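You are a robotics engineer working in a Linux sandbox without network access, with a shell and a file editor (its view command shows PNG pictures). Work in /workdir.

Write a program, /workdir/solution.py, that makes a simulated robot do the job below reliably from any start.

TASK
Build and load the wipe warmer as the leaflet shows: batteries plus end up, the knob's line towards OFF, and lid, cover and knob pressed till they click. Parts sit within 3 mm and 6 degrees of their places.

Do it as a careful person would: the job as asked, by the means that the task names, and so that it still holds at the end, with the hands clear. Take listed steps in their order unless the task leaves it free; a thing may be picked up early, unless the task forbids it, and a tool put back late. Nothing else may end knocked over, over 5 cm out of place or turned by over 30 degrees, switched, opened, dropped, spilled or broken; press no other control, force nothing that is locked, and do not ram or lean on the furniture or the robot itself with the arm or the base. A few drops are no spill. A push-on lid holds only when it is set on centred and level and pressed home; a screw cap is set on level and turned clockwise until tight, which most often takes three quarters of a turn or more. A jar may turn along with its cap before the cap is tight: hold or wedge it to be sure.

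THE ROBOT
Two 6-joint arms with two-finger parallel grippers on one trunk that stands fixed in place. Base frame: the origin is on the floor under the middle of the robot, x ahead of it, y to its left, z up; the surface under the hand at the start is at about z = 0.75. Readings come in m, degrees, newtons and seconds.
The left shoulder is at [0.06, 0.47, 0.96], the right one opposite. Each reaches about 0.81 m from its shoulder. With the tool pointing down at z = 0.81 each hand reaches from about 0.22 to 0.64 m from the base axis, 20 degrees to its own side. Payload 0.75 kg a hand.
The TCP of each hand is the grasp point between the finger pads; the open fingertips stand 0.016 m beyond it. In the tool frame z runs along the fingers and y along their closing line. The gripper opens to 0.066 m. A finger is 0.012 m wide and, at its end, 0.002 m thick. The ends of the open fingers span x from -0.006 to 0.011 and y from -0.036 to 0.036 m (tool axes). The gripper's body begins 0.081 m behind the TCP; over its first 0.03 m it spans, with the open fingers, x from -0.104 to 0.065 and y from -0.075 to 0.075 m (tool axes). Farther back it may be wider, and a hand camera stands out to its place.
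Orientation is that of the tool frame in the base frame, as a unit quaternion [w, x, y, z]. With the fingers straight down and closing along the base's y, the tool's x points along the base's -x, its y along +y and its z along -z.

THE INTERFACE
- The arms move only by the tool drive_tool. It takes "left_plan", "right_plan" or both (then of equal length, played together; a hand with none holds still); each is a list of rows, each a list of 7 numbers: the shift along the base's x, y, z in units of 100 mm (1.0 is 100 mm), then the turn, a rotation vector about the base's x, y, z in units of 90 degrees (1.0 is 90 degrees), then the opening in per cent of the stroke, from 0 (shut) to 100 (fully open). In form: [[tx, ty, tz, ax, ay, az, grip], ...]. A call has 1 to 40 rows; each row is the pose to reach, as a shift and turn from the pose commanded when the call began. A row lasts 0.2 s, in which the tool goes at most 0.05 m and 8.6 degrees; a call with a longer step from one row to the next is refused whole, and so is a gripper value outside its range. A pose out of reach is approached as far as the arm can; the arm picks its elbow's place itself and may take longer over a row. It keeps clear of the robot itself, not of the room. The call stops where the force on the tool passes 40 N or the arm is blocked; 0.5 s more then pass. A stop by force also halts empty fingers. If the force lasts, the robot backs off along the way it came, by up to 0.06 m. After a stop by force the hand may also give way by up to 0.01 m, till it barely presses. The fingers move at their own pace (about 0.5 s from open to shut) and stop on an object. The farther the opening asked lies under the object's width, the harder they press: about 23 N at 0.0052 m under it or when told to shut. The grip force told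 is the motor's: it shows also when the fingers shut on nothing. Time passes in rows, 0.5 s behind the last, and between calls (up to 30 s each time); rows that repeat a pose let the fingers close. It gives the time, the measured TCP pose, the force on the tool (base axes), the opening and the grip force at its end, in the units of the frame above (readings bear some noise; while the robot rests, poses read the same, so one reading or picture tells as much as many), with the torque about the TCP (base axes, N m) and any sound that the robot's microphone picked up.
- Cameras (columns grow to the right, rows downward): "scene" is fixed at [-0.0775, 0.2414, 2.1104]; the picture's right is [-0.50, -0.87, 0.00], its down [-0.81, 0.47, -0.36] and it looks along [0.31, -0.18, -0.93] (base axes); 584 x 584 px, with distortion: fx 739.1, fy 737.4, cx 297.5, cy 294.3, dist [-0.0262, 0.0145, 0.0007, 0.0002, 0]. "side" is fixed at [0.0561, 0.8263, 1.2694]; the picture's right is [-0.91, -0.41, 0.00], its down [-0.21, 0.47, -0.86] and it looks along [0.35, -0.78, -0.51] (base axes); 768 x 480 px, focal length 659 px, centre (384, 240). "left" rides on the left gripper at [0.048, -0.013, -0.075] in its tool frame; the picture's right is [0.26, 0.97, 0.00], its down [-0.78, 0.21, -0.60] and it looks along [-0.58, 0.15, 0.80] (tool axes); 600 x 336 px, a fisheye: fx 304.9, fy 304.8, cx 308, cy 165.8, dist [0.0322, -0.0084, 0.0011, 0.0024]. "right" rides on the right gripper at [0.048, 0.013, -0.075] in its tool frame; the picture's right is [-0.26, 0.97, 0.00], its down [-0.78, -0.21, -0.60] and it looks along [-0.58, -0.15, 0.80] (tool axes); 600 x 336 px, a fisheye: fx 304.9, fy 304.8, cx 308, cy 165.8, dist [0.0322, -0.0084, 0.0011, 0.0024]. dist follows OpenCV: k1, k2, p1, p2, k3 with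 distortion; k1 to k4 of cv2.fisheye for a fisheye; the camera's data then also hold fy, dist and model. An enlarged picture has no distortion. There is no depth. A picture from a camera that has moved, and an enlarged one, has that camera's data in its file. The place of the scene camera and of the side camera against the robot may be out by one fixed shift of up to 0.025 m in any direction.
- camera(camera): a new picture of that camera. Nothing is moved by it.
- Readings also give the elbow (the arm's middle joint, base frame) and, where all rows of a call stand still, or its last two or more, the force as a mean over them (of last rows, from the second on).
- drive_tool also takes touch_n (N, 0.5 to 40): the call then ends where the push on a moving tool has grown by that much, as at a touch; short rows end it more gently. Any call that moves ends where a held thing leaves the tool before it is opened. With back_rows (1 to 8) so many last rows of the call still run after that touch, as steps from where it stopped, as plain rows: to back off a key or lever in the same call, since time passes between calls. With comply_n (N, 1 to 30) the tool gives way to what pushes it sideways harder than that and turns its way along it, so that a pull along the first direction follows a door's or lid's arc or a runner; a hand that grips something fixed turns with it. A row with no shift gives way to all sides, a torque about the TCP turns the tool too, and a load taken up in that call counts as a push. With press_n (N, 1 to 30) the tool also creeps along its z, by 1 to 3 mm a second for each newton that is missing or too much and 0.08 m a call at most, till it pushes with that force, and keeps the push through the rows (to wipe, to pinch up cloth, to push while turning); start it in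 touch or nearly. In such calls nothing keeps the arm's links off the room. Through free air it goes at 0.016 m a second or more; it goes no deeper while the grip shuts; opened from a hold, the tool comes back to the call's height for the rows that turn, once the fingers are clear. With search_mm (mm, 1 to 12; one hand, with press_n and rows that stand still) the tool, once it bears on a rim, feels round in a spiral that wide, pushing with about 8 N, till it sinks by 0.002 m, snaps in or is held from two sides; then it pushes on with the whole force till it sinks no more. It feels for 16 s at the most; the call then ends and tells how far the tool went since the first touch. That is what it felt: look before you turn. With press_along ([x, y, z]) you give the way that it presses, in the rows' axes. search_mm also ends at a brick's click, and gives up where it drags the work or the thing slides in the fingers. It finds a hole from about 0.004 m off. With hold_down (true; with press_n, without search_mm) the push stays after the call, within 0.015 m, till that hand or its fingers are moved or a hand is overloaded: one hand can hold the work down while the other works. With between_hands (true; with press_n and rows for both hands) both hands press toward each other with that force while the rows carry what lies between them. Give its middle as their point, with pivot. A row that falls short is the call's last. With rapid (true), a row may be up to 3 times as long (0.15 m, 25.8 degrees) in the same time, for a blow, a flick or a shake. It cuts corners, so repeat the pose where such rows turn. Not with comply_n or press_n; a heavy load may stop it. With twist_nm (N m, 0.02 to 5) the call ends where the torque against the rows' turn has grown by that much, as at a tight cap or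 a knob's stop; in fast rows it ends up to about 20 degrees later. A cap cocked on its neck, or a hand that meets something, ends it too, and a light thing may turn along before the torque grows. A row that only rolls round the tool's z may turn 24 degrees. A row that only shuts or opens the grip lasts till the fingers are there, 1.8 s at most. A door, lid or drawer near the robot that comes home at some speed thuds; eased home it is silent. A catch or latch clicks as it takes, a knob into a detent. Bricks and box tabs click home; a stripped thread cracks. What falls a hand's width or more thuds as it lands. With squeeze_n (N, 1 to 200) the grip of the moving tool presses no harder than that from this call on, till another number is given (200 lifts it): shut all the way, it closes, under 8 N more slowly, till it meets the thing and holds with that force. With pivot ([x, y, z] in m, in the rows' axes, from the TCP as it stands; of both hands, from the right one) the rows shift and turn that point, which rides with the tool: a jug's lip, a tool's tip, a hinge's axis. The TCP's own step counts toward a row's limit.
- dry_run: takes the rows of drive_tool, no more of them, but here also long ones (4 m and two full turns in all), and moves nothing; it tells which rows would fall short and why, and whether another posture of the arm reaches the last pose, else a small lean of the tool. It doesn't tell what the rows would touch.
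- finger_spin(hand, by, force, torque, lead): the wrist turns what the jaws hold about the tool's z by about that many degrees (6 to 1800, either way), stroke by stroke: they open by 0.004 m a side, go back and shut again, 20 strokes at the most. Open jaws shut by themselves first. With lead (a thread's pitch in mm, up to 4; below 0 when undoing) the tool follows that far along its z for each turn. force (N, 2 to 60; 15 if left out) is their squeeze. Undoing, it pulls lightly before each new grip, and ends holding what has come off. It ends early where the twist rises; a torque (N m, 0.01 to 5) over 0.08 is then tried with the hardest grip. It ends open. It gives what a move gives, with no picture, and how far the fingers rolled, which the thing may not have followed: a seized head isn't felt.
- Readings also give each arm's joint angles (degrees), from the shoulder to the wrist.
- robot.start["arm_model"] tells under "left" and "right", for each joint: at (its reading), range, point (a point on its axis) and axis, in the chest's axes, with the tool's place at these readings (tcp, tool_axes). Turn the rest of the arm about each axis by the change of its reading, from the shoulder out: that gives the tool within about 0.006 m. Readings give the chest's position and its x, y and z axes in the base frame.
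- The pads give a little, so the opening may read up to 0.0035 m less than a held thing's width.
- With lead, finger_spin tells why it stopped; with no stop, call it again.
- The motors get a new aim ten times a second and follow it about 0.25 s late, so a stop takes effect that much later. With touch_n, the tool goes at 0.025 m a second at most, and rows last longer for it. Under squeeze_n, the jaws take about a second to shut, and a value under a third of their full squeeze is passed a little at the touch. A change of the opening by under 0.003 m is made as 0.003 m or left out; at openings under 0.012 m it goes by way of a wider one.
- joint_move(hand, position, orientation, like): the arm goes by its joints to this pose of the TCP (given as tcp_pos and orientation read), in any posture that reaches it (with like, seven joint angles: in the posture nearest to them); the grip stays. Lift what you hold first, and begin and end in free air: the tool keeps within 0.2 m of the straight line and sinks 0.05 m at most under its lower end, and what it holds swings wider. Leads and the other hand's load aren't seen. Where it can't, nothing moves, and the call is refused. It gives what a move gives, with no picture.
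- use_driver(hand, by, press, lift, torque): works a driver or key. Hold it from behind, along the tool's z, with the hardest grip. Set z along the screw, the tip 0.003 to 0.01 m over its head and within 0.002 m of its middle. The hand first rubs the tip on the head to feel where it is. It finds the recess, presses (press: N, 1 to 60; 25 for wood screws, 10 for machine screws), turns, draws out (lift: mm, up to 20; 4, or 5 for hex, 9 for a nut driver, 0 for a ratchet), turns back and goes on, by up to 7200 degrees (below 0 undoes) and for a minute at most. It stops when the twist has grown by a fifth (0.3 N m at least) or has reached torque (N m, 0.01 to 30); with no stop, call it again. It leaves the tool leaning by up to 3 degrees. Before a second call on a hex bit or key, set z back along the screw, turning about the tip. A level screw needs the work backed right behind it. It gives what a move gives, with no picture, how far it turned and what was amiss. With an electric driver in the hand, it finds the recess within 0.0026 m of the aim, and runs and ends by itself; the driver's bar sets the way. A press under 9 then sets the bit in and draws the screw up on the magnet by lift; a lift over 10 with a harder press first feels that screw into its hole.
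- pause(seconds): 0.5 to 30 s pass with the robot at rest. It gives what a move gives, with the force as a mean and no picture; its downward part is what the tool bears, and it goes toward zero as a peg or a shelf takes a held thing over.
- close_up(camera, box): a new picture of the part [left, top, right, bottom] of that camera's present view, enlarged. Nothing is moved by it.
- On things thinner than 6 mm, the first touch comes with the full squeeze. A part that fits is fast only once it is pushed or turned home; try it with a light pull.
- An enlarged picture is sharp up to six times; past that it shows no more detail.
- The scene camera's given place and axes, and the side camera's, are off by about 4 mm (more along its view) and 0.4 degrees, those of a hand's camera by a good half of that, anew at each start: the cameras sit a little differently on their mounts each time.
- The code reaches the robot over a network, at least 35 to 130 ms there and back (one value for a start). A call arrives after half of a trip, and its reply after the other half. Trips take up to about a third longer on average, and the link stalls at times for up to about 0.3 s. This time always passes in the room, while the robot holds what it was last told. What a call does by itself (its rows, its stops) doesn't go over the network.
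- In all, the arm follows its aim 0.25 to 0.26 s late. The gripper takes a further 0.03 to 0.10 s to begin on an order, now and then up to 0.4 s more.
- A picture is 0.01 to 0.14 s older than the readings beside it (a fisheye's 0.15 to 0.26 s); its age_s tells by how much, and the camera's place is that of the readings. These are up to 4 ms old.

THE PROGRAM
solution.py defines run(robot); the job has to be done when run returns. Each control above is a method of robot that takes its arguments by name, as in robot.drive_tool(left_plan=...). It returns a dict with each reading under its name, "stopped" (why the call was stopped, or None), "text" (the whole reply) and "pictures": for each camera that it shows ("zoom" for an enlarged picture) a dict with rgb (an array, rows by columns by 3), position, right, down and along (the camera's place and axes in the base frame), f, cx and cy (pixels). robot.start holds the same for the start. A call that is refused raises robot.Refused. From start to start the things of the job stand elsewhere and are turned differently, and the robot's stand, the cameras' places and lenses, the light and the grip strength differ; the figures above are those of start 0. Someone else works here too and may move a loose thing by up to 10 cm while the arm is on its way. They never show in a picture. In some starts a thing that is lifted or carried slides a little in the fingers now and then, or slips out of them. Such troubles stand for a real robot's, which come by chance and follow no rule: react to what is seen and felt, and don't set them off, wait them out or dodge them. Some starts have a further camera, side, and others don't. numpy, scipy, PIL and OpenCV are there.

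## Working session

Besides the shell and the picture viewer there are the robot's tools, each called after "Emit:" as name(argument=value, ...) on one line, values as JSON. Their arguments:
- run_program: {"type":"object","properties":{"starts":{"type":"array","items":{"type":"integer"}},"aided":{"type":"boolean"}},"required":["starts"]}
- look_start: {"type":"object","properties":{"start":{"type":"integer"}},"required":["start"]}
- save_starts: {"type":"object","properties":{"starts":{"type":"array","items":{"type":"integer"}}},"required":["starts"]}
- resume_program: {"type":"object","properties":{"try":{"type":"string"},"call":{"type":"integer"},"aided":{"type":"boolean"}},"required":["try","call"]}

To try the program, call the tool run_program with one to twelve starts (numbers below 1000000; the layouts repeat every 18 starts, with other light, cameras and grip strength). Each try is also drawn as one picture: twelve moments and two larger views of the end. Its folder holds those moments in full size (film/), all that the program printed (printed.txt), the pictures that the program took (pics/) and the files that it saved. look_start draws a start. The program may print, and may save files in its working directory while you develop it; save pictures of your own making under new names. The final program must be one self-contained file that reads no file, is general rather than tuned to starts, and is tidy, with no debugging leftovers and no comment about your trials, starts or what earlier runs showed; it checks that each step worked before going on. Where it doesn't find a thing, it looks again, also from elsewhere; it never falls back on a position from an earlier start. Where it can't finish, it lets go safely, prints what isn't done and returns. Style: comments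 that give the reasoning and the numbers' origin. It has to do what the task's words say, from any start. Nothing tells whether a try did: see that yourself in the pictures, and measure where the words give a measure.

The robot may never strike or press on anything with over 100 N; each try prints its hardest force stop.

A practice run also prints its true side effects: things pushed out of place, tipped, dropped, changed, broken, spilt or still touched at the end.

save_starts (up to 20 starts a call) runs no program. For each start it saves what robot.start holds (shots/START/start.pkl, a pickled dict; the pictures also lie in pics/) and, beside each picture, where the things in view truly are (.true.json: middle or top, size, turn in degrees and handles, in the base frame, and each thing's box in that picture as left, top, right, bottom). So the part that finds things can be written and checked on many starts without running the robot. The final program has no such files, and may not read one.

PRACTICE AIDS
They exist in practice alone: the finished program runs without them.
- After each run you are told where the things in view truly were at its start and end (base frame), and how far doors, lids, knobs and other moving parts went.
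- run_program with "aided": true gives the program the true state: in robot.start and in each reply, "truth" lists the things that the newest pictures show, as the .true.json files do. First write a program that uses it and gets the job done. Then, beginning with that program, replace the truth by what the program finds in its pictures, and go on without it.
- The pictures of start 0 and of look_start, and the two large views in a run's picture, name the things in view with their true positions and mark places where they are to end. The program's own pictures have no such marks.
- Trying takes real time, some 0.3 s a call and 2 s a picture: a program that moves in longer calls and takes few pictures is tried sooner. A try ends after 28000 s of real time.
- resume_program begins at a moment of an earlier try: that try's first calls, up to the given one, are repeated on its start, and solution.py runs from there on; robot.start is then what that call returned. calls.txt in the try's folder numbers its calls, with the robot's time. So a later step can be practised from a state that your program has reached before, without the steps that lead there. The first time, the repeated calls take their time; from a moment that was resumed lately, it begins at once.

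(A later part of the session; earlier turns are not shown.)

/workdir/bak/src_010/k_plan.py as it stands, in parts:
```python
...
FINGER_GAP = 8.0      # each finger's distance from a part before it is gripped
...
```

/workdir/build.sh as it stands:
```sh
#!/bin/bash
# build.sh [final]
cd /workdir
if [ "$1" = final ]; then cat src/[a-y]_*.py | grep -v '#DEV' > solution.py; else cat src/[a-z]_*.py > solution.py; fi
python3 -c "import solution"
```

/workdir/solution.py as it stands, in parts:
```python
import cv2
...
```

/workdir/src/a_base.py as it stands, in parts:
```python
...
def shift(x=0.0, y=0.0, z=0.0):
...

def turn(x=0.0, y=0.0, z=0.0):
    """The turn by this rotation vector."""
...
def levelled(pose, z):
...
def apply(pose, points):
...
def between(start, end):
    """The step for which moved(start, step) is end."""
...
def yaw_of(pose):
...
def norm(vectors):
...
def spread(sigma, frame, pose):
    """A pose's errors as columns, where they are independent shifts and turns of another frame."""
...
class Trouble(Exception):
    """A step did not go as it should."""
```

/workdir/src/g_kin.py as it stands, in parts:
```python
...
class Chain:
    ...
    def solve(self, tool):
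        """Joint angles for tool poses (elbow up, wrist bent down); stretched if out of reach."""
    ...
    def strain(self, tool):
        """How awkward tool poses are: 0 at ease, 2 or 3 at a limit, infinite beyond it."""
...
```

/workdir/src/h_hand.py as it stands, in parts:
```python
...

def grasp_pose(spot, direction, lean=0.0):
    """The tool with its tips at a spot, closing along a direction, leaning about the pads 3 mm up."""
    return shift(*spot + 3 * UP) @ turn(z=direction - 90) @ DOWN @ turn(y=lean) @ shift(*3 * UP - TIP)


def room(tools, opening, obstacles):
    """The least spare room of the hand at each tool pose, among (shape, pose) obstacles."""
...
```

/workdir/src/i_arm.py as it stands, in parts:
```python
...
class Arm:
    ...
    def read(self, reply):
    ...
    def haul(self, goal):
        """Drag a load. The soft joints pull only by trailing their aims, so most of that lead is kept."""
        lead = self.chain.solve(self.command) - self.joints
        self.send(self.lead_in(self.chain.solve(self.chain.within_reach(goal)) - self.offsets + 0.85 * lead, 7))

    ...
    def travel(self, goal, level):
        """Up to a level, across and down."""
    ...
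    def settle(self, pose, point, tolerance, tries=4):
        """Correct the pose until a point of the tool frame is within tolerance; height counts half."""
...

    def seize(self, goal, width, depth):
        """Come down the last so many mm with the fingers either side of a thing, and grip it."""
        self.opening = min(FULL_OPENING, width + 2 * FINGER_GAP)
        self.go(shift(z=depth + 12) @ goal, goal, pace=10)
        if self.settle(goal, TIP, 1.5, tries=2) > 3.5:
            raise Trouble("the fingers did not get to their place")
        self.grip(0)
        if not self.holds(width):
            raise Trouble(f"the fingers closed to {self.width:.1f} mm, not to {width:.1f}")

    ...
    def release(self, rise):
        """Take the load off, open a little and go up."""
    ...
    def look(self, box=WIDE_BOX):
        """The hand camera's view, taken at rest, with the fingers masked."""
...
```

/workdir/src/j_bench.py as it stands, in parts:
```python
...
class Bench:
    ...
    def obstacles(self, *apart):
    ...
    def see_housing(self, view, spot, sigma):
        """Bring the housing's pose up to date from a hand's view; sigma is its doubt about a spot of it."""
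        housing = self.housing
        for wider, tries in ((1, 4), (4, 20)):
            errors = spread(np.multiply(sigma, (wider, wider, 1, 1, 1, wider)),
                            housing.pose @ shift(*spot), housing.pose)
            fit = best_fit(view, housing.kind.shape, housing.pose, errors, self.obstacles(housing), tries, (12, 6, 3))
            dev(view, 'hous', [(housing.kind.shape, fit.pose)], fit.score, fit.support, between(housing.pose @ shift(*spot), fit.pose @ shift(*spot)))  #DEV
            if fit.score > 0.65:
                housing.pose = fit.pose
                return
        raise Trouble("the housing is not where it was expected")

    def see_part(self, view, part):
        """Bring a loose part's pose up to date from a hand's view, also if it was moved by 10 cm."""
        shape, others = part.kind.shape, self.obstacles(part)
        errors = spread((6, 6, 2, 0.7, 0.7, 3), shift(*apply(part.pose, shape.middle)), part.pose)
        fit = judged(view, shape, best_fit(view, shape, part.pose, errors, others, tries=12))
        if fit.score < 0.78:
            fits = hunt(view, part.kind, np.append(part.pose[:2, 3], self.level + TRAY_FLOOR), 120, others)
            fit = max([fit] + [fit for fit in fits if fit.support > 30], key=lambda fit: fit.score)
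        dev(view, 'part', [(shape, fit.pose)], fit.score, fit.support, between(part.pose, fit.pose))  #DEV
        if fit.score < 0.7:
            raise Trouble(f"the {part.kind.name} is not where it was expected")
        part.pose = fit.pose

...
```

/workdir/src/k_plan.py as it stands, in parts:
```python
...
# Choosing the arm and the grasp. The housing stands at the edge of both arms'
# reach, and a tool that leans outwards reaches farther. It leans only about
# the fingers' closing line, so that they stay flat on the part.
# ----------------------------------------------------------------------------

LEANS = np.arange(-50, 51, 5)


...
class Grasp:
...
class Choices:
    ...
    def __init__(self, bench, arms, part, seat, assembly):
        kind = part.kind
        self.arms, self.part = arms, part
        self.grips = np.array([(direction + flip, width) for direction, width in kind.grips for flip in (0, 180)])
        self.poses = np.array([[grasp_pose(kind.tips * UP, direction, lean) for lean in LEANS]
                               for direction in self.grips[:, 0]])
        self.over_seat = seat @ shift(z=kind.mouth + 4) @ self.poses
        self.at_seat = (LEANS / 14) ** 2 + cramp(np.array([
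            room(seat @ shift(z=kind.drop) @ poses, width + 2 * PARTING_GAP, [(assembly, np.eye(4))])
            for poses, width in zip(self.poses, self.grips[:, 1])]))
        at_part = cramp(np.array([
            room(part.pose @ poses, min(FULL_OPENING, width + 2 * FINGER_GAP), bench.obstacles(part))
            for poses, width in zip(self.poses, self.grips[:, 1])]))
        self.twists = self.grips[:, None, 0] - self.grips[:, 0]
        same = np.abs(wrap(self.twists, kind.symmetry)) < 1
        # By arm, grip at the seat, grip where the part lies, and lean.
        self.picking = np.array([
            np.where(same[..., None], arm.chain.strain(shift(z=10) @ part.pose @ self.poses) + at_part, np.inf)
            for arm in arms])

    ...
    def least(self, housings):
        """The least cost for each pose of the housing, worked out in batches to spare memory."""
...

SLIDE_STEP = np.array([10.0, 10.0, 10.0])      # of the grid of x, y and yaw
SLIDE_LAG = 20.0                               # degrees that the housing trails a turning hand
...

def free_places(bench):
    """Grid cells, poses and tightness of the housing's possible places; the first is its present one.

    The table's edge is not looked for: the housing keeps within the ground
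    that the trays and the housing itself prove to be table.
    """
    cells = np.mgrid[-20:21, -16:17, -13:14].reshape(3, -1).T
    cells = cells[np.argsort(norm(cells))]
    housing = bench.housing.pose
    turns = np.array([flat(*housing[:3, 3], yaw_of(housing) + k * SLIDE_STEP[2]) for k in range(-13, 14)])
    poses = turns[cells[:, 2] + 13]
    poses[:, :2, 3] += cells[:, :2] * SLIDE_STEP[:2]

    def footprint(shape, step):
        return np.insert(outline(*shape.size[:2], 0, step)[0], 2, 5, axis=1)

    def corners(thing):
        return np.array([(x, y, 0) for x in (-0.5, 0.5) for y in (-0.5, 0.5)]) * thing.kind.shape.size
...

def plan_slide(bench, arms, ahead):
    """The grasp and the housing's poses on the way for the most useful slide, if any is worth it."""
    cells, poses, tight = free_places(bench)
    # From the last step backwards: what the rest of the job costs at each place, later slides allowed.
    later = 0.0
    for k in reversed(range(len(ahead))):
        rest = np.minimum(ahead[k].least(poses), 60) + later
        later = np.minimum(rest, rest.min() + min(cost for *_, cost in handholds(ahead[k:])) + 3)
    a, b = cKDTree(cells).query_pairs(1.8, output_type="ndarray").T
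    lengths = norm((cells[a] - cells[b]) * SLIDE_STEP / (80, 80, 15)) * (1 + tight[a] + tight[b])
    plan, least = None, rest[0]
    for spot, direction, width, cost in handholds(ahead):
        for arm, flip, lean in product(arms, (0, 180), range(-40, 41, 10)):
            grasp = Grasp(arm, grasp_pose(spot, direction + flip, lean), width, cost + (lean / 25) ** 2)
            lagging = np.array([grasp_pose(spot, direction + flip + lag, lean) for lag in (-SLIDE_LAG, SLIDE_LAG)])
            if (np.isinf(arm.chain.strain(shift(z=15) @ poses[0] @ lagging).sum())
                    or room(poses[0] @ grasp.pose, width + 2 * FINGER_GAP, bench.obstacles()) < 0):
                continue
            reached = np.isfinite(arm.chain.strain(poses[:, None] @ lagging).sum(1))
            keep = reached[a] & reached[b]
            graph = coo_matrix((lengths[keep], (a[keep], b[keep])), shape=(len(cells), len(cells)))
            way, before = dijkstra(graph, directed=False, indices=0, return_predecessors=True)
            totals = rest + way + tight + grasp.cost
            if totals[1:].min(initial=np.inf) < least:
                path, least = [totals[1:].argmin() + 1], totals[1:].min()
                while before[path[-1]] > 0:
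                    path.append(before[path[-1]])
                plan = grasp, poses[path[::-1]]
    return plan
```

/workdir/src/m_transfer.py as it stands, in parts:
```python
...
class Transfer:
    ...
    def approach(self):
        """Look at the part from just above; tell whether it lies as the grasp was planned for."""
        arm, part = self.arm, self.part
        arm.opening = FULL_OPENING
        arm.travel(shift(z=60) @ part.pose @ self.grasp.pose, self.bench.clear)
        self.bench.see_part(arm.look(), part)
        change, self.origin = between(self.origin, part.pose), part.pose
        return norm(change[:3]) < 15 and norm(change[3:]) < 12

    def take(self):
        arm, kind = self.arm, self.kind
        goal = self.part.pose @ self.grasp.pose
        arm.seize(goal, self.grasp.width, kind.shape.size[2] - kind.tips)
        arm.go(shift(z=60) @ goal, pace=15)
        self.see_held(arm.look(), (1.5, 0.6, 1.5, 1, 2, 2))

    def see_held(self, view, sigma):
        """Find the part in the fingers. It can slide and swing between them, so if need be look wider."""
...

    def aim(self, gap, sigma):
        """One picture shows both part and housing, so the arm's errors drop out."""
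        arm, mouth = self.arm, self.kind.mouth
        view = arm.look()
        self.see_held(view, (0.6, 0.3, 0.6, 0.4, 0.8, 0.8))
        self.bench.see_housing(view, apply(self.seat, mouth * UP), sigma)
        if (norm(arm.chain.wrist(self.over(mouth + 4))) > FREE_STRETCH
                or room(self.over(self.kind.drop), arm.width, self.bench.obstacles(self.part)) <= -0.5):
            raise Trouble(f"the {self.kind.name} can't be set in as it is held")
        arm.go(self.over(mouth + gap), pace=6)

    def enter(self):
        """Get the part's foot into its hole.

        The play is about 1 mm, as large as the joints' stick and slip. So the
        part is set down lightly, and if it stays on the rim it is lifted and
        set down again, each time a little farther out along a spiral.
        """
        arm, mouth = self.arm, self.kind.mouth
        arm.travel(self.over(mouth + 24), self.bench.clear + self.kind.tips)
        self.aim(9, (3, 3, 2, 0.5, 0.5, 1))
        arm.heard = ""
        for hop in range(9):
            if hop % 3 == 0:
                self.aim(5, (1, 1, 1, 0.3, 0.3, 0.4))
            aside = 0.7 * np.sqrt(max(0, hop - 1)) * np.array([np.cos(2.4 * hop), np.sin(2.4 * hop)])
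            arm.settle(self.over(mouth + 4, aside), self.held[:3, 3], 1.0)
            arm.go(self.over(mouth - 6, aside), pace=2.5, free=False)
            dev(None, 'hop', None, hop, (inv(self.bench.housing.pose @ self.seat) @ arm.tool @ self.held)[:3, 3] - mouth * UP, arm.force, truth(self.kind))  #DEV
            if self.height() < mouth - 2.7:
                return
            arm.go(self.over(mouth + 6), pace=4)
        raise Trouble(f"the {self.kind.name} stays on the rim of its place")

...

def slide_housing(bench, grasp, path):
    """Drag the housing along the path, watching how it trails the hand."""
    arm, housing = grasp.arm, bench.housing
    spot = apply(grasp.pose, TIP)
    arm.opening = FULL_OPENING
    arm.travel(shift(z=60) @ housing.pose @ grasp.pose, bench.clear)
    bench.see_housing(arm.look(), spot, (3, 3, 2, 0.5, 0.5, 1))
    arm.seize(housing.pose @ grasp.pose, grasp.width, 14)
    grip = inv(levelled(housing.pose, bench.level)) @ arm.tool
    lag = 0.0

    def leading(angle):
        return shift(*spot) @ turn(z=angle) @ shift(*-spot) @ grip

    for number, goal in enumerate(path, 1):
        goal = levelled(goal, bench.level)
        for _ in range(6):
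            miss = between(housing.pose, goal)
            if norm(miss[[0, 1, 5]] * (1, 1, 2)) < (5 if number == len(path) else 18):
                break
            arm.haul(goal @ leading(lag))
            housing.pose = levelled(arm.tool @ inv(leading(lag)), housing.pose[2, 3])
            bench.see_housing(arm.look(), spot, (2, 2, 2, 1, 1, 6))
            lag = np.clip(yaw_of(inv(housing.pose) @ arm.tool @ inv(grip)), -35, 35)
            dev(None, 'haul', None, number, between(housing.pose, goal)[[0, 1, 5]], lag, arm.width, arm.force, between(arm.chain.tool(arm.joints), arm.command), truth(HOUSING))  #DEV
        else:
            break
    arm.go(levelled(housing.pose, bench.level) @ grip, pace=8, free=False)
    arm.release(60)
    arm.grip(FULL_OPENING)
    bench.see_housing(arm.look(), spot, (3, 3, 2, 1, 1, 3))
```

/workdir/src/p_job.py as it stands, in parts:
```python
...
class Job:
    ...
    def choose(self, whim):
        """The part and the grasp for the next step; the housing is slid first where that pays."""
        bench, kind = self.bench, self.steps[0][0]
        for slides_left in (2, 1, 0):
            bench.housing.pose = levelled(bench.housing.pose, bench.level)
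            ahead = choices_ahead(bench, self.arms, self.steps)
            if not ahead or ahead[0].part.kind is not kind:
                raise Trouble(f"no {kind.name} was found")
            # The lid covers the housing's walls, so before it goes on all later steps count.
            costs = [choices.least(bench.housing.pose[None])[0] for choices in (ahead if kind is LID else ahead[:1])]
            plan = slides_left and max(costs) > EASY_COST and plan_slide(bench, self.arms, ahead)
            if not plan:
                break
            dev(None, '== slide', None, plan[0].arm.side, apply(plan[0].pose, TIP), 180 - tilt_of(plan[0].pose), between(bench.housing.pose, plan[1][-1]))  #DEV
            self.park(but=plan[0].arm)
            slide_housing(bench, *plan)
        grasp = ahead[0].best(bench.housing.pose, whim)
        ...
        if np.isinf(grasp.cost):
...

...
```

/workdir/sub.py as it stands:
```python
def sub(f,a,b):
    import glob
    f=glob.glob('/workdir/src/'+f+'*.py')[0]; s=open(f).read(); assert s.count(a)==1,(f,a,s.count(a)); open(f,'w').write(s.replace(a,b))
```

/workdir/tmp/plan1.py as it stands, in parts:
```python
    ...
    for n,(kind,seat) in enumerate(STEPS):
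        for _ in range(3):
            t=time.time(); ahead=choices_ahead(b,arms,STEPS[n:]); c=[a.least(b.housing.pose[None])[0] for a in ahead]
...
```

```bash
cd /workdir && export OMP_NUM_THREADS=1 && python3 - <<'E'
from sub import sub
sub('h_','''def grasp_pose(spot, direction, lean=0.0):
    """The tool with its tips at a spot, closing along a direction, leaning about the pads 3 mm up."""
    return shift(*spot + 3 * UP) @ turn(z=direction - 90) @ DOWN @ turn(y=lean) @ shift(*3 * UP - TIP)''','''def grasp_pose(spot, direction, lean=0.0, cant=0.0):
    """The tool with its tips at a spot, closing along a direction; it leans about that line and cants across."""
    pads = shift(*spot + 3 * UP) @ turn(z=direction - 90) @ DOWN
    return pads @ turn(x=cant) @ turn(y=lean) @ shift(*3 * UP - TIP)''')
sub('k_','''reach, and a tool that leans outwards reaches farther. It leans only about
# the fingers' closing line, so that they stay flat on the part.''','''reach, and a tool that leans outwards reaches farther. It may lean freely
# about the fingers' closing line, but across it only by their toe-in.''')
sub('k_','''LEANS = np.arange(-50, 51, 5)
''','''LEANS = np.array(list(product(range(-50, 51, 5), (-5, 0, 5))))
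LEAN_COSTS = ((LEANS / (14, 4)) ** 2).sum(1)
''')
sub('k_','direction, lean) for lean in LEANS]','direction, *lean) for lean in LEANS]')
sub('k_','(LEANS / 14) ** 2 + cramp','LEAN_COSTS + cramp')
s=open('src/k_plan.py').read()
a=s.index('SLIDE_STEP = np'); b=s.index('def free_places'); c=s.index('def plan_slide')
mid=s[b:c].replace('-13:14','-30:31').replace('range(-13, 14)','range(-30, 31)').replace('+ 13]','+ 30]')
s=s[:a]+'''SLIDE_STEP = np.array([10.0, 10.0, 5.0])       # of the grid of x, y and yaw
SLIDE_COST = 5.0                               # for each taking hold of the housing
SLIDE_LAG = 20.0                               # degrees that the housing may trail a turning hand
FRICTION_RADIUS = 115.0                        # the housing bears on its corners


def handholds(to_come):
    """The grips for sliding the housing: fingertips' spot, closing direction, width and lever.

    The lever is the twist that the grip can give, divided by the 8 N that
    sliding takes. On a wall it is short, for twisting pries the fingers open.
    """
    holds = [((CONTROL_X, 20, RIM_Z + 1.5), 0, 36.0, 45.0)] if COVER in to_come else []
    if LID in to_come:
        wall = 8.4 if TUB in to_come else 11.4    # once the tub is in, its wall is gripped too
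        holds += [((CAVITY_X + x, side * (58 - wall / 2), 53), 90, wall, 25.0)
                  for x in (-WELL_X, WELL_X) for side in (-1, 1)]
        holds += [((wall / 2 - 113, 0, 53), 0, wall, 25.0)]
    return holds


def lever_needed(poses, moves, spot):
    """The twist, over the sliding force, with which a grip at the spot has to guide these small moves."""
    arm = poses[:, :2, :3] @ spot
    swing = moves[:, 2] * RAD * FRICTION_RADIUS
    moment = FRICTION_RADIUS * swing - (arm[:, 0] * moves[:, 1] - arm[:, 1] * moves[:, 0])
    return np.abs(moment) / np.hypot(norm(moves[:, :2]), swing)


'''+mid+'''def plan_slide(bench, arms, ahead):
    """The grasp and the housing's poses for the first stretch of the most useful slide, if any is worth it.

    The graph has one layer of places for the housing left alone and one for each grasp.
    """
    cells, poses, tight = free_places(bench)
    to_come = [choices.part.kind for choices in ahead]
    # From the last step backwards: what the rest of the job costs at each place, later slides allowed.
    later = 0.0
    for k in reversed(range(len(ahead))):
        rest = np.minimum(ahead[k].least(poses), 60) + later
        later = np.minimum(rest, rest.min() + 4 * SLIDE_COST) if handholds(to_come[k:]) else rest
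    a, b = cKDTree(cells).query_pairs(2.3, output_type="ndarray").T
    moves = (cells[b] - cells[a]) * SLIDE_STEP
    lengths = norm(moves / (80, 80, 20)) * (1 + tight[a] + tight[b])
    grasps, links, count = [None], [], len(cells)
    for spot, direction, width, lever in handholds(to_come):
        guided = lever_needed(poses[a], moves, spot) < lever
        for arm, flip, lean in product(arms, (0, 180), (-30, -15, 0, 15, 30)):
            before, pose, after = (grasp_pose(spot, direction + flip + lag, lean) for lag in (-SLIDE_LAG, 0, SLIDE_LAG))
            if room(shift(z=2) @ poses[0] @ pose, width + 2 * FINGER_GAP, bench.obstacles()) < 0:
                continue
            reached = np.isfinite(arm.chain.strain(poses[:, None] @ shift(z=15) @ [before, after]).sum(1))
            layer, kept, ends = count * len(grasps), guided & reached[a] & reached[b], np.flatnonzero(reached)
            grasps.append(Grasp(arm, pose, width, SLIDE_COST + (lean / 25) ** 2))
            links += [(lengths[kept], layer + a[kept], layer + b[kept]),
                      (np.full(len(ends), grasps[-1].cost / 2), ends, layer + ends)]
    if not links:
        return None
    costs, starts, ends = map(np.concatenate, zip(*links))
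    graph = coo_matrix((costs, (starts, ends)), shape=(count * len(grasps),) * 2)
    way, previous = dijkstra(graph, directed=False, indices=0, return_predecessors=True)
    node, stretch = (rest + way[:count] + tight).argmin(), []
    while node > 0:
        stretch = [node] + stretch if node >= count else []
        node = previous[node]
    return (grasps[stretch[0] // count], poses[np.array(stretch[1:]) % count]) if stretch else None
'''
open('src/k_plan.py','w').write(s)

sub('i_','''    def seize(self, goal, width, depth):
        """Come down the last so many mm with the fingers either side of a thing, and grip it."""''','''    def straddle(self, goal, width, depth):
        """Come down the last so many mm with the fingers either side of a thing."""''')
sub('i_','''            raise Trouble("the fingers did not get to their place")
        self.grip(0)''','''            raise Trouble("the fingers did not get to their place")

    def seize(self, width):
        self.grip(0)''')
sub('m_','''        arm.seize(goal, self.grasp.width, kind.shape.size[2] - kind.tips)
        arm.go(shift(z=60) @ goal, pace=15)
        self.see_held(arm.look(), (1.5, 0.6, 1.5, 1, 2, 2))
''','''        arm.straddle(goal, self.grasp.width, kind.shape.size[2] - kind.tips)
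        self.bench.see_part(arm.look(), self.part, 2, 0)
        held = inv(arm.tool) @ self.part.pose
        miss = apply(held, kind.tips * UP) - apply(self.held, kind.tips * UP)
        if norm(miss) > 6:
            raise Trouble(f"the {kind.name} is not between the fingers")
        if norm(miss) > 2.5:
            arm.settle(self.part.pose @ self.grasp.pose, TIP, 1.2, tries=2)
            held = inv(arm.tool) @ self.part.pose
        self.held = shift(y=-apply(held, kind.tips * UP)[1]) @ held      # the fingers centre it
        arm.seize(self.grasp.width)
        arm.go(shift(z=60) @ goal, pace=15)
        if not arm.holds(self.grasp.width):
            raise Trouble(f"the {kind.name} has slipped")
''')
sub('m_','''    def aim(self, gap, sigma):''','''    def aim(self, gap, doubt):''')
sub('m_','''        self.see_held(view, (0.6, 0.3, 0.6, 0.4, 0.8, 0.8))
        self.bench.see_housing(view, apply(self.seat, mouth * UP), sigma)''','''        self.see_held(view, doubt * np.array([0.6, 0.3, 0.6, 0.5, 0.8, 0.8]))
        self.bench.see_housing(view, apply(self.seat, mouth * UP), doubt * np.array([1.2, 1.2, 1, 0.3, 0.3, 0.4]))''')
sub('m_','self.aim(9, (3, 3, 2, 0.5, 0.5, 1))','self.aim(9, 2.5)')
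sub('m_','self.aim(5, (1, 1, 1, 0.3, 0.3, 0.4))','self.aim(5, 1.0)')
s=open('src/m_transfer.py').read()
s=s[:s.index('def slide_housing')]+'''def slide_housing(bench, grasp, path):
    """Drag the housing along the path. The hand leads the gripped spot; twisting it trims the housing's yaw."""
    arm, housing = grasp.arm, bench.housing
    spot = apply(grasp.pose, TIP)
    arm.opening = FULL_OPENING
    arm.travel(shift(z=60) @ housing.pose @ grasp.pose, bench.clear)
    bench.see_housing(arm.look(), spot, (3, 3, 2, 0.5, 0.5, 1))
    arm.straddle(housing.pose @ grasp.pose, grasp.width, 14)
    bench.see_housing(arm.look(), spot, (1, 1, 1, 0.3, 0.3, 0.5))
    arm.seize(grasp.width)
    grip, lag = inv(levelled(housing.pose, bench.level)) @ arm.tool, 0.0

    def leading(angle):
        return shift(*spot) @ turn(z=angle) @ shift(*-spot) @ grip

    def haul(goal):
        last = arm.tool
        arm.haul(goal @ leading(np.clip(lag, -SLIDE_LAG, SLIDE_LAG)))
        view = arm.look()
        # The spot has gone with the fingers; the yaw lies between the old one and the goal's.
        pivot = shift(*apply(housing.pose, spot))
        halfway = pivot @ turn(z=between(housing.pose, goal)[5] / 2) @ inv(pivot) @ housing.pose
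        housing.pose = shift(*apply(arm.tool, TIP) - apply(last, TIP)) @ halfway
        bench.see_housing(view, spot, (1.5, 1.5, 1.5, 0.5, 0.5, 3))
        return yaw_of(inv(housing.pose) @ arm.tool @ inv(grip))

    def distance(goal):
        return norm((apply(goal, spot) - apply(housing.pose, spot))[:2])

    goals = [levelled(goal, bench.level) for goal in path]
    for _ in range(len(goals) + 6):
        while len(goals) > 1 and distance(goals[0]) < 20:
            goals.pop(0)
        if distance(goals[0]) < 7 or abs(between(housing.pose, goals[0])[5]) > 25:
            break
        lag = haul(goals[0])
        dev(None, 'haul', None, len(goals), housing.pose[:2, 3], yaw_of(housing.pose), between(housing.pose, goals[0])[[0, 1, 5]], lag, arm.width, arm.force, arm.chain.solve(arm.command) - arm.joints)  #DEV
    arm.go(levelled(housing.pose, bench.level) @ grip, pace=8, free=False)
    arm.release(60)
    arm.grip(FULL_OPENING)
    bench.see_housing(arm.look(), spot, (3, 3, 2, 1, 1, 3))
'''
open('src/m_transfer.py','w').write(s)
sub('j_','''        for wider, tries in ((1, 4), (4, 20)):''','''        for wider, tries in ((1, 6), (3, 40)):''')
sub('j_','''self.obstacles(housing), tries, (12, 6, 3))''','''self.obstacles(housing), tries,
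                           (8 + 6 * wider, 10, 5, 3))''')
sub('j_','''    def see_part(self, view, part):
        """Bring a loose part's pose up to date from a hand's view, also if it was moved by 10 cm."""''','''    def see_part(self, view, part, doubt, around):
        """Bring a loose part's pose up to date from a hand's view; failing that, hunt so many mm around."""''')
sub('j_','spread((6, 6, 2, 0.7, 0.7, 3), shift','spread((doubt, doubt, 2, 0.7, 0.7, 3), shift')
sub('j_','if fit.score < 0.78:','if around and fit.score < 0.78:')
sub('j_','TRAY_FLOOR), 120, others)','TRAY_FLOOR), around, others)')
sub('m_','self.bench.see_part(arm.look(), part)','self.bench.see_part(arm.look(), part, 6, 120)')
sub('i_','0.85 * lead','0.9 * lead')
sub('p_','for slides_left in (2, 1, 0):','for slides_left in (4, 3, 2, 1, 0):')
E
./build.sh; sed -i 's/for _ in range(3)/for _ in range(5)/' tmp/plan1.py; cd tmp; python3 plan1.py 0 & python3 plan1.py 1; wait
```

```text
1 <l [75 20] L0 [-70 -20 65] n17 11s> l5:0.3 l5:0.3 l10:1.6 l0:0.7 r5:0.3 r0:0.1 r0:0.1 r0:0.3 r0:0.3 r0:0.1 r0:1.0
0 l0:0.0 l0:0.0 l0:0.6 l0:0.7 r0:0.1 r5:0.3 <l [75 19] L15 [-30 -30 -15] n3 6s> r0:0.1 r5:0.5 r10:1.1 r5:0.5 r0:0.1
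3 l0:0.3 l0:0.3 <l [75 20] L0 [-50 -10 20] n4 7s> l0:1.3 l0:0.9 r0:0.0 r5:0.2 r0:0.1 r10:1.1 r5:0.6 r5:0.4 r15:3.2
2 l0:0.1 l0:0.1 l0:0.7 l0:0.8 r10:1.0 <l [75 20] L0 [-10 -40 135] n37 8s> r20:2.4 r25:4.0 r10:1.0 r5:0.5 r5:0.3 r15:2.9
5 <r [75 21] L15 [-100 20 -30] n7 7s> l5:0.3 l5:0.3 l0:0.7 l10:1.8 r10:1.3 r0:0.2 r5:0.5 r0:0.3 r0:0.3 r0:0.2 r0:0.2
4 l20:2.4 <r [-109 0] L0 [-20 20 -20] n12 12s> l10:1.2 l5:0.9 l20:3.6 r0:0.0 r0:0.1 r0:0.1 r10:1.2 r15:2.2 r15:1.6 r5:0.3
7 l5:0.2 l0:0.0 l0:0.6 l0:0.7 r5:0.7 <l [75 20] L0 [ 20 -140 -50] n11 10s> r0:0.1 r0:0.1 r10:1.7 r20:2.7 r15:2.4 r5:0.6
6 <r [ -3 -54] L0 [-100 10 20] n6 10s> l0:0.1 l0:0.2 l0:0.6 l5:1.0 r10:1.0 r0:0.2 r0:0.4 r0:0.3 r0:0.4 r0:0.3 r0:0.3
9 l0:0.0 l0:0.0 l0:0.6 l0:0.6 r0:0.3 r15:2.2 <l [75 20] L0 [ -40 -30 -115] n31 10s> r15:1.6 r0:0.4 r5:0.6 r0:0.2 r0:0.1
8 l0:0.1 l0:0.1 l0:0.7 l0:0.7 r10:1.6 <l [75 20] L0 [ 0 -80 100] n28 9s> r15:1.5 r20:3.7 r0:0.4 r0:0.3 r0:0.1 r5:1.2
11 <l [-73 -54] L0 [-110 0 30] n8 11s> l0:0.1 l0:0.2 l0:0.7 l5:1.2 r5:0.7 r0:0.1 r0:0.2 r0:0.3 r0:0.3 r0:0.2 r0:0.2
10 l0:0.2 l5:0.2 l5:1.4 l0:0.7 <l [ -3 -52] L0 [ -10 -110 0] n10 8s> r30:5.7 r15:1.6 r25:4.4 r0:0.4 r0:0.3 r0:0.1 r5:1.0
13 l5:0.4 l5:0.5 l0:0.7 l15:2.5 r15:1.9 r0:0.2 r10:0.9 r0:0.3 r0:0.3 r0:0.2 r0:0.2
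15 l0:0.2 l0:0.2 l0:0.8 l0:0.8 r10:0.6 r5:0.3 r5:0.5 r5:1.0 r15:1.8 r10:0.8 r0:0.1
12 l5:0.4 l5:0.4 l0:0.7 <r [ -3 -52] L0 [-40 -40 -10] n4 12s> l11:3.3 r0:0.0 r0:0.1 r0:0.1 r5:0.6 r10:1.3 r5:0.5 r0:0.0
17 l0:0.1 l0:0.1 l0:0.7 l0:0.8 <l [-73 52] L0 [ -60 -110 0] n7 9s> r10:1.0 r0:0.1 r5:0.3 r0:0.3 r0:0.3 r0:0.1 r0:0.1
14 <r [ -4 -54] L15 [-130 20 0] n7 8s> l5:0.3 l5:2.1 l0:0.7 l15:2.3 r15:1.9 r0:0.2 r10:1.2 r0:0.3 r0:0.3 r0:0.2 r0:0.2
16 l0:0.2 l0:0.2 l0:0.8 l0:0.9 r10:0.6 r10:0.6 r10:0.6 r15:1.7 r20:2.9 r15:1.6 r5:0.2
```

```bash
cd /workdir && wc -l src/*.py && cat build.sh
```

```text
   95 src/a_base.py
  136 src/b_shape.py
  212 src/c_parts.py
  157 src/d_vision.py
  113 src/e_search.py
   88 src/g_kin.py
   68 src/h_hand.py
  212 src/i_arm.py
  135 src/j_bench.py
  190 src/k_plan.py
   83 src/l_calibrate.py
  206 src/m_transfer.py
  168 src/p_job.py
   39 src/z_dev.py
 1902 total
#!/bin/bash
# build.sh [final]
cd /workdir
if [ "$1" = final ]; then cat src/[a-y]_*.py | grep -v '#DEV' > solution.py; else cat src/[a-z]_*.py > solution.py; fi
python3 -c "import solution" 
```

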